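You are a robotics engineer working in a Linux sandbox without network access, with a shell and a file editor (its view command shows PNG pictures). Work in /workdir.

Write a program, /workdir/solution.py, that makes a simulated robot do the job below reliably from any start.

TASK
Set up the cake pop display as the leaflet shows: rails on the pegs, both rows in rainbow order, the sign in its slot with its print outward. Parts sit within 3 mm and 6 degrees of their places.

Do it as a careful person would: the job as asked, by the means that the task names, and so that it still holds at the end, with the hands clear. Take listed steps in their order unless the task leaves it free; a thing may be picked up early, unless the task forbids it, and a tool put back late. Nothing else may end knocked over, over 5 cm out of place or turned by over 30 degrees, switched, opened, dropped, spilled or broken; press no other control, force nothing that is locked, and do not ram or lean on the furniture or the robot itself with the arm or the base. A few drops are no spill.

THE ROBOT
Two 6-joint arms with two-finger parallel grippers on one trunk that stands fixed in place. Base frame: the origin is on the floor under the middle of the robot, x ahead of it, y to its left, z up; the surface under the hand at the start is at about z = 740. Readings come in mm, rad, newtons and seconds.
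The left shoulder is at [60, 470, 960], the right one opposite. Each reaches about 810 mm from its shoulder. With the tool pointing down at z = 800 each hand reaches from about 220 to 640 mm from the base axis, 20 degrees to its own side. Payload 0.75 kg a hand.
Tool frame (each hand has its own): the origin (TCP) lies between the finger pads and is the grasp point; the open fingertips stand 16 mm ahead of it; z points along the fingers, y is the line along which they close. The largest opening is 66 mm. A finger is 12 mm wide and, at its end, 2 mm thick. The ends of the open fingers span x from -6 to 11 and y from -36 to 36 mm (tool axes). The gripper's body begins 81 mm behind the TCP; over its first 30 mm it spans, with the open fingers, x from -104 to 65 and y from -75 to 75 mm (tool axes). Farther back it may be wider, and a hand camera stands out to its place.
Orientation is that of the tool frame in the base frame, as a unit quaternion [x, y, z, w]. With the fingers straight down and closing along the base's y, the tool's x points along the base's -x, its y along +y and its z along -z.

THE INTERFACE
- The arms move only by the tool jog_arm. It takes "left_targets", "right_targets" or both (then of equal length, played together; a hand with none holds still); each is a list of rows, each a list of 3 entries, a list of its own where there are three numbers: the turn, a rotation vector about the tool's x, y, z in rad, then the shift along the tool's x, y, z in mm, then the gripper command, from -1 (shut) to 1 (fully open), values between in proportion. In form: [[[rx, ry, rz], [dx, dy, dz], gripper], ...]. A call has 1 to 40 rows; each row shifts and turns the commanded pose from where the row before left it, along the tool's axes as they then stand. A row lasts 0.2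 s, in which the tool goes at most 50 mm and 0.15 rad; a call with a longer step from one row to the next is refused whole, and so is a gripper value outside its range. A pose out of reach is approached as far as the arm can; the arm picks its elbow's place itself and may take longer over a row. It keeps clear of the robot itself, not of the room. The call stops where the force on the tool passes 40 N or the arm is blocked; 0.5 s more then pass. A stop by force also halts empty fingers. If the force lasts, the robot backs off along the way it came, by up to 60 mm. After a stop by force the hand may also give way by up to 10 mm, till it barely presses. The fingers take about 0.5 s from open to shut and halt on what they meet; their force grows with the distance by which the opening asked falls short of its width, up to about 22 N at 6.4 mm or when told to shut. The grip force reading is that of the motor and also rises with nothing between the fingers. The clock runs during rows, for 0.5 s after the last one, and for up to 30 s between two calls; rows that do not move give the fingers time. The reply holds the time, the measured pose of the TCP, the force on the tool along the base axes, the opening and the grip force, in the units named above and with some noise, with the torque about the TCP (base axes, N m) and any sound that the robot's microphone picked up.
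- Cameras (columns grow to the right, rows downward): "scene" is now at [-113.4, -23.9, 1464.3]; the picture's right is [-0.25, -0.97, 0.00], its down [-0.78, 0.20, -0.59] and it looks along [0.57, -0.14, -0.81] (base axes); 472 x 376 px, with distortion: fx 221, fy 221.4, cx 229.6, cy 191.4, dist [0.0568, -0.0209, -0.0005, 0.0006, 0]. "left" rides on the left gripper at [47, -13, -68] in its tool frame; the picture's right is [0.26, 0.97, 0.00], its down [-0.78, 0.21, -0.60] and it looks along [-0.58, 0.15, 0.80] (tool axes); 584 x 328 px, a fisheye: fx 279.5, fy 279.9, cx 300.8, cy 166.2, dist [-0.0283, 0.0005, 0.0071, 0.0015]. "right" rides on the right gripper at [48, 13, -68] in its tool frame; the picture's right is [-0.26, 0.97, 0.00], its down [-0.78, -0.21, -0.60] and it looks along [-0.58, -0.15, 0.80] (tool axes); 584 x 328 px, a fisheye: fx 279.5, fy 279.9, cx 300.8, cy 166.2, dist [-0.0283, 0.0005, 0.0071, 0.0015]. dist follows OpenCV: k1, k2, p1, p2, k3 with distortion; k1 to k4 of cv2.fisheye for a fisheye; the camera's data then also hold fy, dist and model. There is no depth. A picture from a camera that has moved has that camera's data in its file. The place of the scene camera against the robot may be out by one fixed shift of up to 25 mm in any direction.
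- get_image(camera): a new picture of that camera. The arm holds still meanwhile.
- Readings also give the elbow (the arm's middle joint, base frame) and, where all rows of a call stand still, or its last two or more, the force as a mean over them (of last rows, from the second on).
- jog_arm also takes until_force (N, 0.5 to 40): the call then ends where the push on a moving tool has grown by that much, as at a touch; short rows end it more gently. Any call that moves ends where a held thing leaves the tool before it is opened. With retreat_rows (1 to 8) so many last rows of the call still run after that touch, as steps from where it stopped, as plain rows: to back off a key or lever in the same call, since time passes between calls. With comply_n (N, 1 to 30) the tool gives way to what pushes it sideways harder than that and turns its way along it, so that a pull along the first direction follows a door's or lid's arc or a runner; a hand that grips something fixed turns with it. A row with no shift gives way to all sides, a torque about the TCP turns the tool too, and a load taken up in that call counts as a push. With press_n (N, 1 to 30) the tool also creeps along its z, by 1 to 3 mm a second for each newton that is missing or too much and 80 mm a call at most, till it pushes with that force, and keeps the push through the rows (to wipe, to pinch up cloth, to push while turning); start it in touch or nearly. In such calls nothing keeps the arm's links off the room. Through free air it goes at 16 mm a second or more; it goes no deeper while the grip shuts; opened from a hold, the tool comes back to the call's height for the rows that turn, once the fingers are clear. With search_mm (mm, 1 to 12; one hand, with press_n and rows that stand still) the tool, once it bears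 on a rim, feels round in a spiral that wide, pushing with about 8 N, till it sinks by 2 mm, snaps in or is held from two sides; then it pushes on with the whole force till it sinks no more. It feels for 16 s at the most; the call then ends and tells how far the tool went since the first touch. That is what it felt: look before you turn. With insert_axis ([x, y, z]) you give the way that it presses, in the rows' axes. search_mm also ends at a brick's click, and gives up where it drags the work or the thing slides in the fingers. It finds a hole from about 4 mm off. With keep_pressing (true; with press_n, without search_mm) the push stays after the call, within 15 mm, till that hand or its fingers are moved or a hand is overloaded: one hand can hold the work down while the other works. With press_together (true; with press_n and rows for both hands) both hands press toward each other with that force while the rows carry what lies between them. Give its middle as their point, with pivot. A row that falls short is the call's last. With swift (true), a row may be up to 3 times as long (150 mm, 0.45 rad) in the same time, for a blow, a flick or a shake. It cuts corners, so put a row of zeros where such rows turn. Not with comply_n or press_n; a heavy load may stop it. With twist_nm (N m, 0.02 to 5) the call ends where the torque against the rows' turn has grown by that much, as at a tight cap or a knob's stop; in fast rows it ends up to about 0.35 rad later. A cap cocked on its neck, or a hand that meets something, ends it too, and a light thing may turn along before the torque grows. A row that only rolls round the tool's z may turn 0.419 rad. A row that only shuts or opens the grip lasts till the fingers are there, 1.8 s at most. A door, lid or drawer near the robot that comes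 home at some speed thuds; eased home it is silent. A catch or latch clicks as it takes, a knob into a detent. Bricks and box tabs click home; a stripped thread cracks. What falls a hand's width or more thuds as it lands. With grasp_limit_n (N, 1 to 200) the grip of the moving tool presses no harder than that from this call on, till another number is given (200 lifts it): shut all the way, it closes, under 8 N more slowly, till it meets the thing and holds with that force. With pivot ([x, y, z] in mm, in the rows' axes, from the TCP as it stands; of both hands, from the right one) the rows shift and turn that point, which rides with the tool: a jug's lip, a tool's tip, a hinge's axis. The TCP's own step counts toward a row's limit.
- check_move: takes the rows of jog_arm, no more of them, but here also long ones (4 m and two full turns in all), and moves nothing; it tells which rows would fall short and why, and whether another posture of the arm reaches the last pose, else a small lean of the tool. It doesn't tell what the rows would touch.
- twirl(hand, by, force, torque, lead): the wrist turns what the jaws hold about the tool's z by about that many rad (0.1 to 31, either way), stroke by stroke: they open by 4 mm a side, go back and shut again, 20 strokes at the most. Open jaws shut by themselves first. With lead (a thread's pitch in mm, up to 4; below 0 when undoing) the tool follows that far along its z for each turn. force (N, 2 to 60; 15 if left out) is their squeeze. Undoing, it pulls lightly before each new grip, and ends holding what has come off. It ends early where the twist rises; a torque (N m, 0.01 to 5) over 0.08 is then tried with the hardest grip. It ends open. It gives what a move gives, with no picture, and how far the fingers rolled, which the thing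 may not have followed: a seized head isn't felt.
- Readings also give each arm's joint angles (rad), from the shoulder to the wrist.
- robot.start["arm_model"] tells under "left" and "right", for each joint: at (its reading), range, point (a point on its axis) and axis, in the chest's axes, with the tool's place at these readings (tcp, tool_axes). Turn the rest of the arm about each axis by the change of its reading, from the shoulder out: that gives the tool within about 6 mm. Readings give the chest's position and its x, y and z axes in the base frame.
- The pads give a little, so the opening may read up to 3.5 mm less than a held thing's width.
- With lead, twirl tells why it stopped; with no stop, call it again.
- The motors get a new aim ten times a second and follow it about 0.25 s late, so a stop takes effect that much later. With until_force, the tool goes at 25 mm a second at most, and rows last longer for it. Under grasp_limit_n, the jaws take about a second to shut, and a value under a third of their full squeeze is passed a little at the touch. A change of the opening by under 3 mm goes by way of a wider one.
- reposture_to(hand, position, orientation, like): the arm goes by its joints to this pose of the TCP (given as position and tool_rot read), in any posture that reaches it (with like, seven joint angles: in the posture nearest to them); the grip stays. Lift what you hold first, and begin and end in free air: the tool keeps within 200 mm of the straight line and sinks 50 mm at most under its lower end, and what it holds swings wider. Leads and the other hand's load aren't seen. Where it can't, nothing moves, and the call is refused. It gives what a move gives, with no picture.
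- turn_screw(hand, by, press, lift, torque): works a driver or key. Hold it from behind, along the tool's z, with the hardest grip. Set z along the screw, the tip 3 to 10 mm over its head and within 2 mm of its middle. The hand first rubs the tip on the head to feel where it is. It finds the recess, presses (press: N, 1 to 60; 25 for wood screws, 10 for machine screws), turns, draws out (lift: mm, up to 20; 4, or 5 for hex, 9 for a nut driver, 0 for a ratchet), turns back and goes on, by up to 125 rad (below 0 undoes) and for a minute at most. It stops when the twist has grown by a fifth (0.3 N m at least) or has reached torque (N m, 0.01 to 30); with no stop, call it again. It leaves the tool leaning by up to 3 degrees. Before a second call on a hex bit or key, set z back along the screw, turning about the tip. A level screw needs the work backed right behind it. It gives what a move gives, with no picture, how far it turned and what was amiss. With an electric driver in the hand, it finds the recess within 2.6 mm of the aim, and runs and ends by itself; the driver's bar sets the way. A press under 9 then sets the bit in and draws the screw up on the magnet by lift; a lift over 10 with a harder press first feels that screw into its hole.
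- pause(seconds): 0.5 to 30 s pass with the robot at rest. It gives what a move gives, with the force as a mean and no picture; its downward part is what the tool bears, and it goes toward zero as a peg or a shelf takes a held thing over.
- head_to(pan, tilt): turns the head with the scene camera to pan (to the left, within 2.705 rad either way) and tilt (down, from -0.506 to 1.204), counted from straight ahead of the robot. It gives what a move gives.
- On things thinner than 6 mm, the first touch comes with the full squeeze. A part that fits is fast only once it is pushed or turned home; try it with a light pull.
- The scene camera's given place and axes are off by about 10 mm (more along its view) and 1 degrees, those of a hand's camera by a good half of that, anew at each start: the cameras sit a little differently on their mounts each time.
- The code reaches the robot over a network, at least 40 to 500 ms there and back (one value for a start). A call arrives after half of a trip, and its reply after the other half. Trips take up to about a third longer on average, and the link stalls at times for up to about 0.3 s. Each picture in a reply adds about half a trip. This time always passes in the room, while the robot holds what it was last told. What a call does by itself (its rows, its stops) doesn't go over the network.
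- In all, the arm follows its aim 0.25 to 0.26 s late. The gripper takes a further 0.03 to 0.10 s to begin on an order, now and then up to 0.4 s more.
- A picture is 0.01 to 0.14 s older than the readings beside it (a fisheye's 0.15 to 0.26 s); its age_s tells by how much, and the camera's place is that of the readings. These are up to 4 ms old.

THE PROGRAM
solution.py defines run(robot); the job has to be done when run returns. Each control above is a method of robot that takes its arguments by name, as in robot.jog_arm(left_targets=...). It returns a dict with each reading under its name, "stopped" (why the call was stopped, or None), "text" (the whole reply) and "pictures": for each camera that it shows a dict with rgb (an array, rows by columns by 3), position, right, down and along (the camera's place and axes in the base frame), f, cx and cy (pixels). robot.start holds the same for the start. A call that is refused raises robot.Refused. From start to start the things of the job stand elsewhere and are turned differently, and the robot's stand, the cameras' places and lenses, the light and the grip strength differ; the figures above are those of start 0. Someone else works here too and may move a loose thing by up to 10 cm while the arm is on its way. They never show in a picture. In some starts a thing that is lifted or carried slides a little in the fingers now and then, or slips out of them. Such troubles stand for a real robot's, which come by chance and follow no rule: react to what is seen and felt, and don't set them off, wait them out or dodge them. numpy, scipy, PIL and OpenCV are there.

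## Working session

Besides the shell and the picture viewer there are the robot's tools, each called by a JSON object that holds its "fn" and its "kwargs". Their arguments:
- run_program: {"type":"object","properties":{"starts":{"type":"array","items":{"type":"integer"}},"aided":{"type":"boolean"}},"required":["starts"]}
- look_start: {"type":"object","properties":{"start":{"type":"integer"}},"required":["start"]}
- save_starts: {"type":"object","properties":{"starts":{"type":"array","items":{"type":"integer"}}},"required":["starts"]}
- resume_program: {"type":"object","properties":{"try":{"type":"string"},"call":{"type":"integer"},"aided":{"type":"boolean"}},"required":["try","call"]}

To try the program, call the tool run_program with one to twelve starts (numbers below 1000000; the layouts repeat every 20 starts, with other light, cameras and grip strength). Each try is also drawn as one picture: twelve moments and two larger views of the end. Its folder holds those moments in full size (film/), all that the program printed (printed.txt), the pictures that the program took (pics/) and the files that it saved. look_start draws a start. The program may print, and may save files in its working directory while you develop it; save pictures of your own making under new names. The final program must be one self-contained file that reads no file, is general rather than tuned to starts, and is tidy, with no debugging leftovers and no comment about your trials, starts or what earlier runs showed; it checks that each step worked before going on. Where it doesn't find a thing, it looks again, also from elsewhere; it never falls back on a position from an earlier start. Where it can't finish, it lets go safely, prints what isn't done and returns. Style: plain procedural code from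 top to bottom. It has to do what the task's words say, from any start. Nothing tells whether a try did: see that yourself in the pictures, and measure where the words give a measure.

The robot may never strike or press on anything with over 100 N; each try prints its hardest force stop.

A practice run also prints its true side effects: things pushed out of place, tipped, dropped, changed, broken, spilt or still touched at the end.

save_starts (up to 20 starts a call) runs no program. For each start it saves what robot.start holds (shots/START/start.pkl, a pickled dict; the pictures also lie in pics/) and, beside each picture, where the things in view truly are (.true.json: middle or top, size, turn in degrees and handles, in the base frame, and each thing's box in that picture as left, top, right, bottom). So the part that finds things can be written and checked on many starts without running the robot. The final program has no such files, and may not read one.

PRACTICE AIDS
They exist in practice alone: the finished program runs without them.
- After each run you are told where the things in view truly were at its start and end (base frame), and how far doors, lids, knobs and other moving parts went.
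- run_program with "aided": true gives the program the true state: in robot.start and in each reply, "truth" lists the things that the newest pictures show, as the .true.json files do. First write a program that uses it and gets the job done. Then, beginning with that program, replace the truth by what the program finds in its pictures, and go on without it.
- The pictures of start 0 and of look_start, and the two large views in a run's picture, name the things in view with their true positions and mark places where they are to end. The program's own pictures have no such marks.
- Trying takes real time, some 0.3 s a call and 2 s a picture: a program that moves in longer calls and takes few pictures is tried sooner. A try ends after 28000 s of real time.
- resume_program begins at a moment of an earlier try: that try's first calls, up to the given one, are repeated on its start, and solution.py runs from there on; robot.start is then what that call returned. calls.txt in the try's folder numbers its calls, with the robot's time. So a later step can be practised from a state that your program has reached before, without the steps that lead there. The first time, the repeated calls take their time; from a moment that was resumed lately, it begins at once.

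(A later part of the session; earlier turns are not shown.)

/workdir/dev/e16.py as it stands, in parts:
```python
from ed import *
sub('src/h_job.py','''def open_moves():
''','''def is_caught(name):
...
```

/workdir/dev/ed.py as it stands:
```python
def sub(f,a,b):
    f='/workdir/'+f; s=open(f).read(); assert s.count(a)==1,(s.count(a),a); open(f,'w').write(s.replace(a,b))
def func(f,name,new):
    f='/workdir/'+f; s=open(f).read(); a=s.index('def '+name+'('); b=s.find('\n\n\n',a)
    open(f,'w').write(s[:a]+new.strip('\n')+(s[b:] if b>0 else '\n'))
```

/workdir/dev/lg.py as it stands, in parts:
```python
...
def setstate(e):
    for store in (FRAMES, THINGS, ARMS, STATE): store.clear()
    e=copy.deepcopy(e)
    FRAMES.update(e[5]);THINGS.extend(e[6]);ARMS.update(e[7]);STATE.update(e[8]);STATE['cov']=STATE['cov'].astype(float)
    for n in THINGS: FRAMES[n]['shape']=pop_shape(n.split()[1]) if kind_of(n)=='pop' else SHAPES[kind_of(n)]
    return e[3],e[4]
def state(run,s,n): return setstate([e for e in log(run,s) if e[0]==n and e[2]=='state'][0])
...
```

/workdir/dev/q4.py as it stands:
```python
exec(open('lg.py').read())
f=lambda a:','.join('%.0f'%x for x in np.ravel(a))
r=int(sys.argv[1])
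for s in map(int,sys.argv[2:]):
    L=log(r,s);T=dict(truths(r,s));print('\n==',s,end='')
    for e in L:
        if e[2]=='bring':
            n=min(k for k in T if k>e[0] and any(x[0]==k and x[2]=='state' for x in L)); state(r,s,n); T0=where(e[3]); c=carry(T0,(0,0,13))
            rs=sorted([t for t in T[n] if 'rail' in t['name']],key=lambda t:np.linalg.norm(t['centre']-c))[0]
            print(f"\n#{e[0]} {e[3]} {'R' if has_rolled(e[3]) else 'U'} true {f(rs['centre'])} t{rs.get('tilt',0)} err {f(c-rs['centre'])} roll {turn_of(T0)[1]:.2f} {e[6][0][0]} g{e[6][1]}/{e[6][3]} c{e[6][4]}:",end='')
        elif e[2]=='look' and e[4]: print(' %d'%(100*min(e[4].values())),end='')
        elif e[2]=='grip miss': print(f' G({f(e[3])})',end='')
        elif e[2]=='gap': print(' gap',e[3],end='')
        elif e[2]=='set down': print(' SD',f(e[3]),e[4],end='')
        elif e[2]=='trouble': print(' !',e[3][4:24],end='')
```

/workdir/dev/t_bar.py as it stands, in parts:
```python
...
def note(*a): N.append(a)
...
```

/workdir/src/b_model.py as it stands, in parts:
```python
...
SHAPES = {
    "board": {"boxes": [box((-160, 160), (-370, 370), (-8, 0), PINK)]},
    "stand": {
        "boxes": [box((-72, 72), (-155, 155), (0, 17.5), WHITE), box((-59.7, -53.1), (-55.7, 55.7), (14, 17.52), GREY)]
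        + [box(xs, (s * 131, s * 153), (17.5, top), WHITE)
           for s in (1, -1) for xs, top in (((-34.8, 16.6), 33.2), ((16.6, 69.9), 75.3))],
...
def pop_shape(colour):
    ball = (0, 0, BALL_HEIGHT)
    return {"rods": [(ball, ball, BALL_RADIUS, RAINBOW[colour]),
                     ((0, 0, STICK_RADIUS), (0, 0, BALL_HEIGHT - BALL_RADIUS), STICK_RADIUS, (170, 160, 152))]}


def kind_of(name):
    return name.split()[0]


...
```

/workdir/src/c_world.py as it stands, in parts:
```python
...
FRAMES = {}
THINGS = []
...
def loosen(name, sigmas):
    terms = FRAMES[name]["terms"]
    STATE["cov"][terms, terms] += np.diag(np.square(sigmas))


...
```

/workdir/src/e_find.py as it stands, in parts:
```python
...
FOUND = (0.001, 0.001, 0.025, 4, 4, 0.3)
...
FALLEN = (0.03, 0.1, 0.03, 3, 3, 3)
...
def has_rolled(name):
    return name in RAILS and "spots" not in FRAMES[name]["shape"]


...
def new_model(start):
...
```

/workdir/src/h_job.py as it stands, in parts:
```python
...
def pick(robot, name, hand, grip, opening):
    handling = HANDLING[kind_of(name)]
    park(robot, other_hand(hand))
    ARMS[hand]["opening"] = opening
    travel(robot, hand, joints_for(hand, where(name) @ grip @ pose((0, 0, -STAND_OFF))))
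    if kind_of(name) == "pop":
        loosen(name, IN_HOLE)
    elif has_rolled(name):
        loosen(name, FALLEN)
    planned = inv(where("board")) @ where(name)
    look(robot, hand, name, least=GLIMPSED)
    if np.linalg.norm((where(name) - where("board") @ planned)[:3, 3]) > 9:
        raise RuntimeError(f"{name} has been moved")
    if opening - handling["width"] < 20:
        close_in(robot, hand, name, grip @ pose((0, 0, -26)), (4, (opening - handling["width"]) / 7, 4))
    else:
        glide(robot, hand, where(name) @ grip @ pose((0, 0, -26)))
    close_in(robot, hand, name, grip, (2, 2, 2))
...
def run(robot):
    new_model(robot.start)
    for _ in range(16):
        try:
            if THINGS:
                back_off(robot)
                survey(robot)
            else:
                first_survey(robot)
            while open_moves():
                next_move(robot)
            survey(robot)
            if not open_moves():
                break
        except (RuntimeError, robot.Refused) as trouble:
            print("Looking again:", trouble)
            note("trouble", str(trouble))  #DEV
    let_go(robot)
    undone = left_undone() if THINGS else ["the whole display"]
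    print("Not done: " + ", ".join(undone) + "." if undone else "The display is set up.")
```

{"fn": "run_program", "kwargs": {"starts": [0,1,3,4,8,12], "aided": true}}

```text
start 0: the program ran to its end; ended at 293 s after 196 calls; force stops 0; side effects: none; picture: runs/022_start0/film.png
truly, at the start (base frame, mm): stepped display stand middle [488.0, -50.0, 794.0], turned -88.0 degrees; wooden rail middle [362.0, -54.0, 760.0], turned -88.0 degrees; wooden rail middle [294.0, -56.0, 760.0], turned -88.0 degrees; red cake pop middle [396.0, 181.0, 805.0], turned -88.0 degrees; orange cake pop middle [394.0, 241.0, 805.0], turned -88.0 degrees; yellow cake pop middle [517.0, 185.0, 805.0], turned -88.0 degrees; green cake pop middle [454.0, 243.0, 805.0], turned -88.0 degrees; blue cake pop middle [456.0, 183.0, 805.0], turned -88.0 degrees; purple cake pop middle [514.0, 245.0, 805.0], turned -88.0 degrees; red cake pop middle [471.0, -281.0, 805.0], turned -88.0 degrees; orange cake pop middle [473.0, -341.0, 805.0], turned -88.0 degrees; yellow cake pop middle [531.0, -279.0, 805.0], turned -88.0 degrees; green cake pop middle [533.0, -339.0, 805.0], turned -88.0 degrees; blue cake pop middle [411.0, -283.0, 805.0], turned -88.0 degrees; purple cake pop middle [413.0, -343.0, 805.0], turned -88.0 degrees; name sign middle [319.0, -327.0, 774.0], turned -88.0 degrees
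truly, at the end (base frame, mm): stepped display stand middle [488.0, -50.0, 794.0], turned -88.0 degrees; wooden rail middle [476.0, -50.0, 794.0], turned -88.0 degrees; wooden rail middle [534.0, -48.0, 836.0], turned -88.0 degrees; red cake pop middle [396.0, 181.0, 805.0], turned -88.0 degrees; orange cake pop middle [394.0, 241.0, 805.0], turned -88.0 degrees; yellow cake pop middle [517.0, 185.0, 805.0], turned -88.0 degrees; green cake pop middle [454.0, 243.0, 805.0], turned -88.0 degrees; blue cake pop middle [456.0, 183.0, 805.0], turned -88.0 degrees; purple cake pop middle [514.0, 245.0, 805.0], turned -88.0 degrees; red cake pop middle [471.0, -281.0, 805.0], turned -88.0 degrees; orange cake pop middle [473.0, -341.0, 805.0], turned -88.0 degrees; yellow cake pop middle [531.0, -279.0, 805.0], turned -88.0 degrees; green cake pop middle [533.0, -339.0, 805.0], turned -88.0 degrees; blue cake pop middle [411.0, -283.0, 805.0], turned -88.0 degrees; purple cake pop middle [413.0, -343.0, 805.0], turned -88.0 degrees; name sign middle [319.0, -327.0, 774.0], turned -88.0 degrees
drop rail 2 row 11 [452. -43. 873.]
Looking again: rail 2 had to be laid down
drop rail 1 row 13 [482. -51. 852.]
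Looking again: rail 2 not seen where expected
Looking again: rail 2 had to be laid down
Looking again: rail 2 has been moved
Looking again: rail 2 has been moved
Looking again: rail 2 has been moved
Looking again: rail 2 had to be laid down
Looking again: rail 2 had to be laid down
Not done: ['rail 2', 'rail 1'], [].
t 292.6 calls 196 cpu 91

start 1: the program ran to its end; ended at 276 s after 193 calls; force stops 1, the hardest at 40 N; side effects: none; picture: runs/022_start1/film.png
truly, at the start (base frame, mm): stepped display stand middle [489.0, -30.0, 794.0], turned -90.0 degrees; wooden rail middle [363.0, -30.0, 761.0], turned -90.0 degrees; wooden rail middle [295.0, -30.0, 761.0], turned -90.0 degrees; red cake pop middle [408.0, 201.0, 806.0], turned -90.0 degrees; orange cake pop middle [408.0, 263.0, 806.0], turned -90.0 degrees; yellow cake pop middle [528.0, 202.0, 806.0], turned -90.0 degrees; green cake pop middle [468.0, 261.0, 806.0], turned -90.0 degrees; blue cake pop middle [468.0, 201.0, 806.0], turned -90.0 degrees; purple cake pop middle [528.0, 261.0, 806.0], turned -90.0 degrees; red cake pop middle [468.0, -261.0, 805.0], turned -90.0 degrees; orange cake pop middle [468.0, -321.0, 805.0], turned -90.0 degrees; yellow cake pop middle [528.0, -261.0, 805.0], turned -90.0 degrees; green cake pop middle [528.0, -320.0, 805.0], turned -90.0 degrees; blue cake pop middle [408.0, -261.0, 805.0], turned -90.0 degrees; purple cake pop middle [408.0, -321.0, 805.0], turned -90.0 degrees; name sign middle [311.0, -302.0, 774.0], turned -90.0 degrees
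truly, at the end (base frame, mm): stepped display stand middle [495.0, -28.0, 794.0], turned -91.0 degrees; wooden rail middle [380.0, -11.0, 761.0], turned -91.0 degrees; wooden rail middle [409.0, 30.0, 761.0], turned -91.0 degrees; red cake pop middle [410.0, 208.0, 806.0], turned -92.0 degrees; orange cake pop middle [412.0, 271.0, 806.0], turned -91.0 degrees; yellow cake pop middle [530.0, 208.0, 806.0], turned -93.0 degrees; green cake pop middle [472.0, 265.0, 806.0], turned -90.0 degrees; blue cake pop middle [470.0, 205.0, 806.0], turned -92.0 degrees; purple cake pop middle [532.0, 263.0, 806.0], turned -90.0 degrees; red cake pop middle [469.0, -259.0, 805.0], turned -90.0 degrees; orange cake pop middle [469.0, -319.0, 805.0], turned -90.0 degrees; yellow cake pop middle [529.0, -259.0, 805.0], turned -91.0 degrees; green cake pop middle [529.0, -319.0, 805.0], turned -90.0 degrees; blue cake pop middle [409.0, -259.0, 805.0], turned -90.0 degrees; purple cake pop middle [409.0, -319.0, 805.0], turned -91.0 degrees; name sign middle [312.0, -301.0, 774.0], turned -90.0 degrees
drop rail 2 row 11 [454. -22. 850.]
Looking again: the fingers have met something on their way to rail 1
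Looking again: the fingers have met something on their way to rail 1
Looking again: the fingers have met something on their way to rail 1
Looking again: the fingers have met something on their way to rail 1
Looking again: the fingers have met something on their way to rail 1
Looking again: the right arm stopped: stopped in row 3 (right hand): the force on the tool passed its limit at 40 N (the readings are from after the stop); the commanded pose is now the measured one
Looking again: the fingers have met something on their way to rail 1
Looking again: the fingers have met something on their way to rail 1
Looking again: the fingers have met something on their way to rail 1
Looking again: the fingers have met something on their way to rail 1
Looking again: the fingers have met something on their way to rail 1
Looking again: the fingers have met something on their way to rail 1
Looking again: the fingers have met something on their way to rail 1
Looking again: the fingers have met something on their way to rail 1
Looking again: the fingers have met something on their way to rail 1
Not done: [None, None], [].
t 275.7 calls 193 cpu 68

start 3: the program ran to its end; ended at 255 s after 192 calls; force stops 0; side effects: none; picture: runs/022_start3/film.png
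truly, at the start (base frame, mm): stepped display stand middle [493.0, -53.0, 794.0], turned -87.0 degrees; wooden rail middle [367.0, -59.0, 760.0], turned -87.0 degrees; wooden rail middle [299.0, -62.0, 760.0], turned -87.0 degrees; red cake pop middle [398.0, 177.0, 805.0], turned -87.0 degrees; orange cake pop middle [395.0, 236.0, 805.0], turned -87.0 degrees; yellow cake pop middle [518.0, 182.0, 805.0], turned -87.0 degrees; green cake pop middle [455.0, 239.0, 805.0], turned -87.0 degrees; blue cake pop middle [458.0, 179.0, 805.0], turned -87.0 degrees; purple cake pop middle [515.0, 242.0, 805.0], turned -87.0 degrees; red cake pop middle [479.0, -284.0, 805.0], turned -87.0 degrees; orange cake pop middle [482.0, -344.0, 805.0], turned -87.0 degrees; yellow cake pop middle [539.0, -281.0, 805.0], turned -87.0 degrees; green cake pop middle [542.0, -341.0, 805.0], turned -87.0 degrees; blue cake pop middle [419.0, -287.0, 805.0], turned -87.0 degrees; purple cake pop middle [422.0, -347.0, 805.0], turned -87.0 degrees; name sign middle [328.0, -333.0, 774.0], turned -87.0 degrees
truly, at the end (base frame, mm): stepped display stand middle [493.0, -53.0, 794.0], turned -87.0 degrees; wooden rail middle [481.0, -53.0, 794.0], turned -87.0 degrees; wooden rail middle [539.0, -50.0, 836.0], turned -87.0 degrees; red cake pop middle [398.0, 177.0, 805.0], turned -87.0 degrees; orange cake pop middle [395.0, 236.0, 805.0], turned -87.0 degrees; yellow cake pop middle [518.0, 182.0, 805.0], turned -87.0 degrees; green cake pop middle [455.0, 239.0, 805.0], turned -87.0 degrees; blue cake pop middle [458.0, 179.0, 805.0], turned -87.0 degrees; purple cake pop middle [515.0, 242.0, 805.0], turned -87.0 degrees; red cake pop middle [479.0, -284.0, 805.0], turned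 -87.0 degrees; orange cake pop middle [482.0, -344.0, 805.0], turned -87.0 degrees; yellow cake pop middle [539.0, -281.0, 805.0], turned -87.0 degrees; green cake pop middle [542.0, -341.0, 805.0], turned -87.0 degrees; blue cake pop middle [419.0, -287.0, 805.0], turned -87.0 degrees; purple cake pop middle [422.0, -347.0, 805.0], turned -87.0 degrees; name sign middle [328.0, -333.0, 774.0], turned -87.0 degrees
drop rail 2 row 8 [390. -38. 828.]
drop rail 1 row 9 [440. -53. 840.]
Looking again: the fingers have met something on their way to rail 2
Looking again: the fingers have met something on their way to rail 2
Looking again: the fingers have met something on their way to rail 2
Looking again: the fingers have met something on their way to rail 2
Looking again: rail 2 had to be laid down
Looking again: rail 2 not seen where expected
Not done: ['rail 2', 'rail 1'], [].
t 253.7 calls 192 cpu 64

start 4: the program ran to its end; ended at 156 s after 98 calls; force stops 0; side effects: none; picture: runs/022_start4/film.png
truly, at the start (base frame, mm): stepped display stand middle [494.0, -52.0, 794.0], turned -88.0 degrees; wooden rail middle [368.0, -56.0, 760.0], turned -88.0 degrees; wooden rail middle [300.0, -59.0, 760.0], turned -88.0 degrees; red cake pop middle [402.0, 178.0, 805.0], turned -88.0 degrees; orange cake pop middle [400.0, 238.0, 805.0], turned -88.0 degrees; yellow cake pop middle [522.0, 182.0, 805.0], turned -88.0 degrees; green cake pop middle [460.0, 240.0, 805.0], turned -88.0 degrees; blue cake pop middle [462.0, 180.0, 805.0], turned -88.0 degrees; purple cake pop middle [520.0, 242.0, 805.0], turned -88.0 degrees; red cake pop middle [477.0, -284.0, 805.0], turned -88.0 degrees; orange cake pop middle [479.0, -344.0, 805.0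], turned -88.0 degrees; yellow cake pop middle [537.0, -282.0, 805.0], turned -88.0 degrees; green cake pop middle [539.0, -342.0, 805.0], turned -88.0 degrees; blue cake pop middle [417.0, -286.0, 805.0], turned -88.0 degrees; purple cake pop middle [419.0, -345.0, 805.0], turned -88.0 degrees; name sign middle [325.0, -330.0, 774.0], turned -88.0 degrees
truly, at the end (base frame, mm): stepped display stand middle [494.0, -52.0, 794.0], turned -88.0 degrees; wooden rail middle [539.0, -51.0, 836.0], turned -88.0 degrees; wooden rail middle [482.0, -53.0, 794.0], turned -88.0 degrees; red cake pop middle [402.0, 178.0, 805.0], turned -88.0 degrees; orange cake pop middle [400.0, 238.0, 805.0], turned -88.0 degrees; yellow cake pop middle [522.0, 182.0, 805.0], turned -88.0 degrees; green cake pop middle [460.0, 240.0, 805.0], turned -88.0 degrees; blue cake pop middle [462.0, 180.0, 805.0], turned -88.0 degrees; purple cake pop middle [520.0, 242.0, 805.0], turned -88.0 degrees; red cake pop middle [477.0, -284.0, 805.0], turned -88.0 degrees; orange cake pop middle [479.0, -344.0, 805.0], turned -88.0 degrees; yellow cake pop middle [537.0, -282.0, 805.0], turned -88.0 degrees; green cake pop middle [539.0, -342.0, 805.0], turned -88.0 degrees; blue cake pop middle [417.0, -286.0, 805.0], turned -88.0 degrees; purple cake pop middle [419.0, -345.0, 805.0], turned -88.0 degrees; name sign middle [325.0, -330.0, 774.0], turned -88.0 degrees
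drop rail 2 row 13 [487. -52. 896.]
drop rail 1 row 9 [466. -24. 862.]
Looking again: rail 1 had to be laid down
Not done: ['rail 1', 'rail 2'], [].
t 154.9 calls 98 cpu 45

start 8: the program ran to its end; ended at 298 s after 190 calls; force stops 0; side effects: none; picture: runs/022_start8/film.png
truly, at the start (base frame, mm): stepped display stand middle [490.0, -35.0, 794.0], turned -89.0 degrees; wooden rail middle [364.0, -38.0, 761.0], turned -89.0 degrees; wooden rail middle [296.0, -39.0, 761.0], turned -89.0 degrees; red cake pop middle [403.0, 195.0, 806.0], turned -89.0 degrees; orange cake pop middle [401.0, 255.0, 806.0], turned -89.0 degrees; yellow cake pop middle [523.0, 198.0, 806.0], turned -89.0 degrees; green cake pop middle [461.0, 255.0, 806.0], turned -89.0 degrees; blue cake pop middle [463.0, 195.0, 806.0], turned -89.0 degrees; purple cake pop middle [522.0, 257.0, 806.0], turned -89.0 degrees; red cake pop middle [474.0, -266.0, 805.0], turned -89.0 degrees; orange cake pop middle [475.0, -326.0, 805.0], turned -89.0 degrees; yellow cake pop middle [534.0, -265.0, 805.0], turned -89.0 degrees; green cake pop middle [535.0, -324.0, 805.0], turned -89.0 degrees; blue cake pop middle [414.0, -267.0, 805.0], turned -89.0 degrees; purple cake pop middle [415.0, -327.0, 805.0], turned -89.0 degrees; name sign middle [318.0, -311.0, 774.0], turned -89.0 degrees
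truly, at the end (base frame, mm): stepped display stand middle [490.0, -35.0, 795.0], turned -89.0 degrees; wooden rail middle [478.0, -35.0, 795.0], turned -89.0 degrees; wooden rail middle [536.0, -34.0, 837.0], turned -88.0 degrees; red cake pop middle [403.0, 194.0, 806.0], turned -89.0 degrees; orange cake pop middle [402.0, 253.0, 806.0], turned -89.0 degrees; yellow cake pop middle [523.0, 200.0, 806.0], turned -89.0 degrees; green cake pop middle [462.0, 254.0, 806.0], turned -89.0 degrees; blue cake pop middle [464.0, 194.0, 806.0], turned -89.0 degrees; purple cake pop middle [522.0, 256.0, 806.0], turned -89.0 degrees; red cake pop middle [475.0, -265.0, 805.0], turned -89.0 degrees; orange cake pop middle [476.0, -325.0, 805.0], turned -89.0 degrees; yellow cake pop middle [535.0, -263.0, 805.0], turned -89.0 degrees; green cake pop middle [536.0, -324.0, 805.0], turned -89.0 degrees; blue cake pop middle [415.0, -266.0, 805.0], turned -89.0 degrees; purple cake pop middle [416.0, -326.0, 805.0], turned -89.0 degrees; name sign middle [318.0, -311.0, 774.0], turned -89.0 degrees
drop rail 2 row 9 [412. -26. 831.]
Looking again: the fingers have met something on their way to rail 1
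drop rail 1 row 8 [413. -40. 829.]
Looking again: rail 2 had to be laid down
Looking again: rail 2 had to be laid down
Looking again: rail 2 had to be laid down
Not done: ['rail 2', 'rail 1'], [].
t 296.8 calls 190 cpu 74

start 12: the program ran to its end; ended at 337 s after 240 calls; force stops 0; side effects: none; picture: runs/022_start12/film.png
truly, at the start (base frame, mm): stepped display stand middle [489.0, -30.0, 794.0], turned -90.0 degrees; wooden rail middle [363.0, -30.0, 761.0], turned -90.0 degrees; wooden rail middle [295.0, -30.0, 761.0], turned -90.0 degrees; red cake pop middle [408.0, 201.0, 806.0], turned -90.0 degrees; orange cake pop middle [408.0, 262.0, 806.0], turned -90.0 degrees; yellow cake pop middle [528.0, 202.0, 806.0], turned -90.0 degrees; green cake pop middle [468.0, 260.0, 806.0], turned -90.0 degrees; blue cake pop middle [468.0, 200.0, 806.0], turned -90.0 degrees; purple cake pop middle [528.0, 260.0, 806.0], turned -90.0 degrees; red cake pop middle [468.0, -261.0, 805.0], turned -90.0 degrees; orange cake pop middle [468.0, -321.0, 805.0], turned -90.0 degrees; yellow cake pop middle [528.0, -261.0, 805.0], turned -90.0 degrees; green cake pop middle [528.0, -321.0, 805.0], turned -90.0 degrees; blue cake pop middle [408.0, -261.0, 805.0], turned -90.0 degrees; purple cake pop middle [408.0, -321.0, 805.0], turned -90.0 degrees; name sign middle [311.0, -302.0, 774.0], turned -90.0 degrees
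truly, at the end (base frame, mm): stepped display stand middle [489.0, -30.0, 795.0], turned -90.0 degrees; wooden rail middle [477.0, -30.0, 795.0], turned -90.0 degrees; wooden rail middle [535.0, -31.0, 837.0], turned -90.0 degrees; red cake pop middle [409.0, 200.0, 806.0], turned -89.0 degrees; orange cake pop middle [409.0, 264.0, 806.0], turned -91.0 degrees; yellow cake pop middle [529.0, 204.0, 806.0], turned -90.0 degrees; green cake pop middle [469.0, 260.0, 806.0], turned -90.0 degrees; blue cake pop middle [469.0, 200.0, 806.0], turned -90.0 degrees; purple cake pop middle [529.0, 260.0, 806.0], turned -90.0 degrees; red cake pop middle [469.0, -259.0, 805.0], turned -91.0 degrees; orange cake pop middle [469.0, -319.0, 805.0], turned -91.0 degrees; yellow cake pop middle [529.0, -259.0, 805.0], turned -91.0 degrees; green cake pop middle [529.0, -319.0, 805.0], turned -91.0 degrees; blue cake pop middle [409.0, -259.0, 805.0], turned -91.0 degrees; purple cake pop middle [409.0, -319.0, 805.0], turned -91.0 degrees; name sign middle [311.0, -302.0, 774.0], turned -90.0 degrees
drop rail 2 row 12 [468. -26. 889.]
drop rail 1 row 7 [393. -25. 823.]
Looking again: rail 1 had to be laid down
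Looking again: rail 1 had to be laid down
Looking again: rail 1 had to be laid down
Looking again: rail 1 had to be laid down
Looking again: rail 2 not seen where expected
Looking again: rail 2 had to be laid down
Not done: ['rail 2', 'rail 1'], [].
t 336.2 calls 240 cpu 91
```

```bash
cd /workdir/dev; python - <<'EOF'
s=open('lg.py').read()
s=s.replace("    for n in THINGS: FRAMES[n]['shape']=pop_shape(n.split()[1]) if kind_of(n)=='pop' else SHAPES[kind_of(n)]\n","")
open('lg.py','w').write(s)
EOF
python q4.py 22 1 3 0 2>&1 | sed -E 's/( G\([^)]*\))+( G\([^)]*\))/\2/g' | cut -c1-200
```

```text
== 1
#6 rail 2 U true 295,-30,761 t0 err -3,1,-0 roll -0.00 r g3/54 c2.4: 88 G(-1,0,-0) 91 G(-0,0,-1) gap 27.4 ! right arm stopped: p
#24 rail 1 U true 361,-30,761 t0 err -1,3,-1 roll -0.00 r g12/33 c10.9: 90 G(0,0,1) 79 G(-6,-5,-12) ! fingers have met som
#34 rail 1 U true 365,-29,761 t0 err -4,2,-1 roll -0.00 r g12/33 c15.6: 84 G(0,0,2) 76 G(-5,-4,-12) ! fingers have met som
#45 rail 1 U true 368,-28,761 t0 err -3,1,-0 roll -0.00 r g12/33 c19.6: 86 G(0,0,0) 84 G(-5,-3,-12) ! fingers have met som
#56 rail 1 U true 371,-28,761 t0 err -3,2,-0 roll -0.00 r g12/33 c18.9: 82 G(0,1,3) 83 G(-6,-3,-12) ! fingers have met som
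#66 rail 1 U true 374,-22,761 t0 err -2,3,-1 roll -0.00 r g11/33 c28.9: 95 G(0,0,1) 89 G(-4,-3,-11) ! fingers have met som
#77 rail 1 U true 376,-21,761 t0 err -3,1,-0 roll -0.00 r g11/33 c29.2: 89 G(0,2,3) 93 G(0,2,3) ! right arm stopped: s
#90 rail 1 U true 376,-21,761 t0 err -2,2,-1 roll -0.00 r g12/33 c27.8: 89 G(1,-0,2) 76 G(-3,-3,-12) ! fingers have met som
#100 rail 1 U true 376,-19,761 t0 err -2,1,-1 roll -0.00 r g12/33 c26.7: 84 G(-0,-0,0) 90 G(-4,-4,-12) ! fingers have met som
#115 rail 1 U true 377,-17,761 t0 err -2,1,-1 roll -0.00 r g12/33 c28.7: 92 G(-0,0,0) 84 G(-4,-5,-12) ! fingers have met som
#126 rail 1 U true 377,-17,761 t0 err -2,2,-1 roll -0.00 r g12/33 c26.8: 93 G(-0,-0,0) 87 G(-4,-3,-12) ! fingers have met som
#140 rail 1 U true 378,-15,761 t0 err -3,1,-1 roll -0.00 r g12/33 c30.1: 89 G(0,-1,-0) 88 G(-4,-3,-12) ! fingers have met som
#152 rail 1 U true 378,-14,761 t0 err -2,1,-1 roll -0.00 r g12/33 c26.4: 93 G(0,1,0) 85 G(-4,-4,-12) ! fingers have met som
#164 rail 1 U true 379,-14,761 t0 err -3,2,-1 roll -0.00 r g12/33 c26.4: 91 G(0,0,-0) 84 G(-4,-4,-12) ! fingers have met som
#175 rail 1 U true 379,-13,761 t0 err -2,2,-1 roll -0.00 r g12/33 c26.5: 95 G(0,-0,0) 88 G(-4,-4,-12) ! fingers have met som
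#186 rail 1 U true 380,-12,761 t0 err -3,1,-1 roll -0.00 r g12/33 c26.5: 85 G(1,0,0) 85 G(-4,-3,-12) ! fingers have met som
== 3
#6 rail 2 U true 299,-62,760 t0 err -0,3,1 roll -0.00 r g2/54 c2.3: 83 G(-1,1,-0) 90 G(-1,0,-0) gap 27.4 ! right arm stopped: p
#24 rail 1 U true 367,-59,760 t0 err 1,3,0 roll -0.00 r g11/33 c16.1: 95 G(0,-2,-0) 89 G(1,-2,-1) 64 G(2,-2,-0) gap 27.4 ! right arm stopped: p
#46 rail 1 U true 433,-55,778 t0 err -0,2,1 roll 0.00 r g11/54 c4.9: 93 G(-1,0,0) 78 G(-0,1,-0) gap 27.4 76 75 67 62 70 76
#72 rail 2 R true 402,-39,762 t90 err -1,1,1 roll 0.09 r g9/44 c7.3: 64 G(0,0,3) 69 G(-3,-2,-6) ! fingers have met som
#84 rail 2 R true 402,-39,762 t90 err 2,2,-4 roll 0.06 r g9/37 c26.5: 79 G(0,-0,1) 81 G(-2,-1,-5) ! fingers have met som
#95 rail 2 R true 402,-39,762 t90 err 2,3,-5 roll 0.05 r g9/44 c29.8: 79 G(0,1,3) 81 G(-2,-1,-4) ! fingers have met som
#109 rail 2 R true 402,-39,762 t90 err 1,1,-1 roll 0.00 r g9/44 c8.3: 83 G(-0,1,1) 83 G(-3,0,-4) ! fingers have met som
#120 rail 2 R true 402,-39,762 t90 err 2,2,-4 roll -0.01 r g9/44 c19.7: 83 G(2,-1,3) 83 G(-0,-2,0) 83 G(-2,-0,-3) 83 G(-2,0,-2) gap 24.3 SD 389,-56,754 [ 0.01 -0.92  0.06] !  2 had to be laid do
#154 rail 2 U true 343,1,760 t0 err 25,-63,1 roll -0.04 r g7/54 c3.3: 5 !  2 not seen where ex
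#161 rail 2 U true 343,1,760 t0 err 2,1,0 roll -0.04 r g16/54 c3.5: 78 G(0,0,1) 78 G(0,1,1) gap 27.4 78 80 78 84 85 94
== 0
#6 rail 2 U true 294,-56,760 t0 err 4,1,1 roll -0.00 r g2/54 c2.3: 91 G(-1,1,0) 87 G(-1,1,-0) gap 27.5 ! right arm stopped: p
#24 rail 2 R true 425,-43,780 t90 err 5,0,-1 roll 0.02 r g0/54 c1.2: 83 G(-0,0,2) 50 G(-2,-0,-1) 50 G(-2,1,-0) gap 24.6 SD 304,-55,748 [0.   0.   0.03] !  2 had to be laid do
#45 rail 1 U true 362,-54,760 t0 err 5,-0,1 roll -0.00 r g2/54 c2.9: 90 G(-0,-1,-0) 82 G(-0,-0,-0) gap 27.5 47 ! right arm stopped: p
#68 rail 2 R true 346,-87,762 t90 err -38,24,1 roll -0.02 r g0/54 c1.2: 2 !  2 not seen where ex
#75 rail 2 R true 346,-87,762 t90 err 6,-1,-1 roll 0.00 r g0/54 c1.2: 79 G(-0,1,0) 81 G(0,1,1) 81 G(0,2,1) gap 24.6 SD 394,-55,761 [ 0.01 -0.93  0.03] !  2 had to be laid do
#97 rail 2 R true 360,-65,760 t180 err 5,-2,1 roll -0.07 r g0/54 c1.2: 72 !  2 has been moved
#104 rail 2 R true 360,-65,760 t180 err 2,-1,6 roll -0.08 r g0/54 c1.2: 61 !  2 has been moved
#111 rail 2 R true 360,-65,760 t180 err 1,-1,7 roll -0.08 r g0/54 c1.2: 50 !  2 has been moved
#118 rail 2 R true 360,-65,760 t180 err 2,-4,7 roll -0.09 r g0/54 c1.2: 61 G(-1,-1,-1) 73 G(1,0,2) 60 G(0,-1,1) gap 27.7 SD 394,-54,763 [ 0.01 -0.93  0.03] !  2 had to be laid do
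#140 rail 2 R true 366,-44,762 t90 err 6,-1,0 roll -0.00 r g0/54 c1.2: 83 G(-2,-0,-0) 50 G(1,-0,1) 61 G(0,0,1) gap 24.6 SD 394,-54,762 [ 0.01 -0.93  0.02] !  2 had to be laid do
#162 rail 2 U true 362,-59,760 t0 err 6,-1,1 roll -0.04 r g7/54 c3.4: 71 G(0,0,-1) 79 G(-0,0,-2) gap 27.7 69 78 72 73 75 92
```

```bash
cd /workdir/dev; cat > e17.py <<'EOF'
from ed import *
sub('src/h_job.py','''    elif has_rolled(name):
        loosen(name, FALLEN)
''','''    elif has_rolled(name):
        loosen(name, FOUND)
''')
sub('src/h_job.py','''    new_model(robot.start)
    for _ in range(16):
''','''    new_model(robot.start)
    troubles = []
    for _ in range(20):
''')
sub('src/h_job.py','''            note("trouble", str(trouble))  #DEV
''','''            note("trouble", str(trouble))  #DEV
            troubles.append(str(trouble))
            if troubles[-6:].count(troubles[-1]) == 6:
                break
''')
EOF
python e17.py; python build.py; rm -rf /workdir/tmp/src023; cp -r ../src /workdir/tmp/src023
```

```text
1925 lines
```

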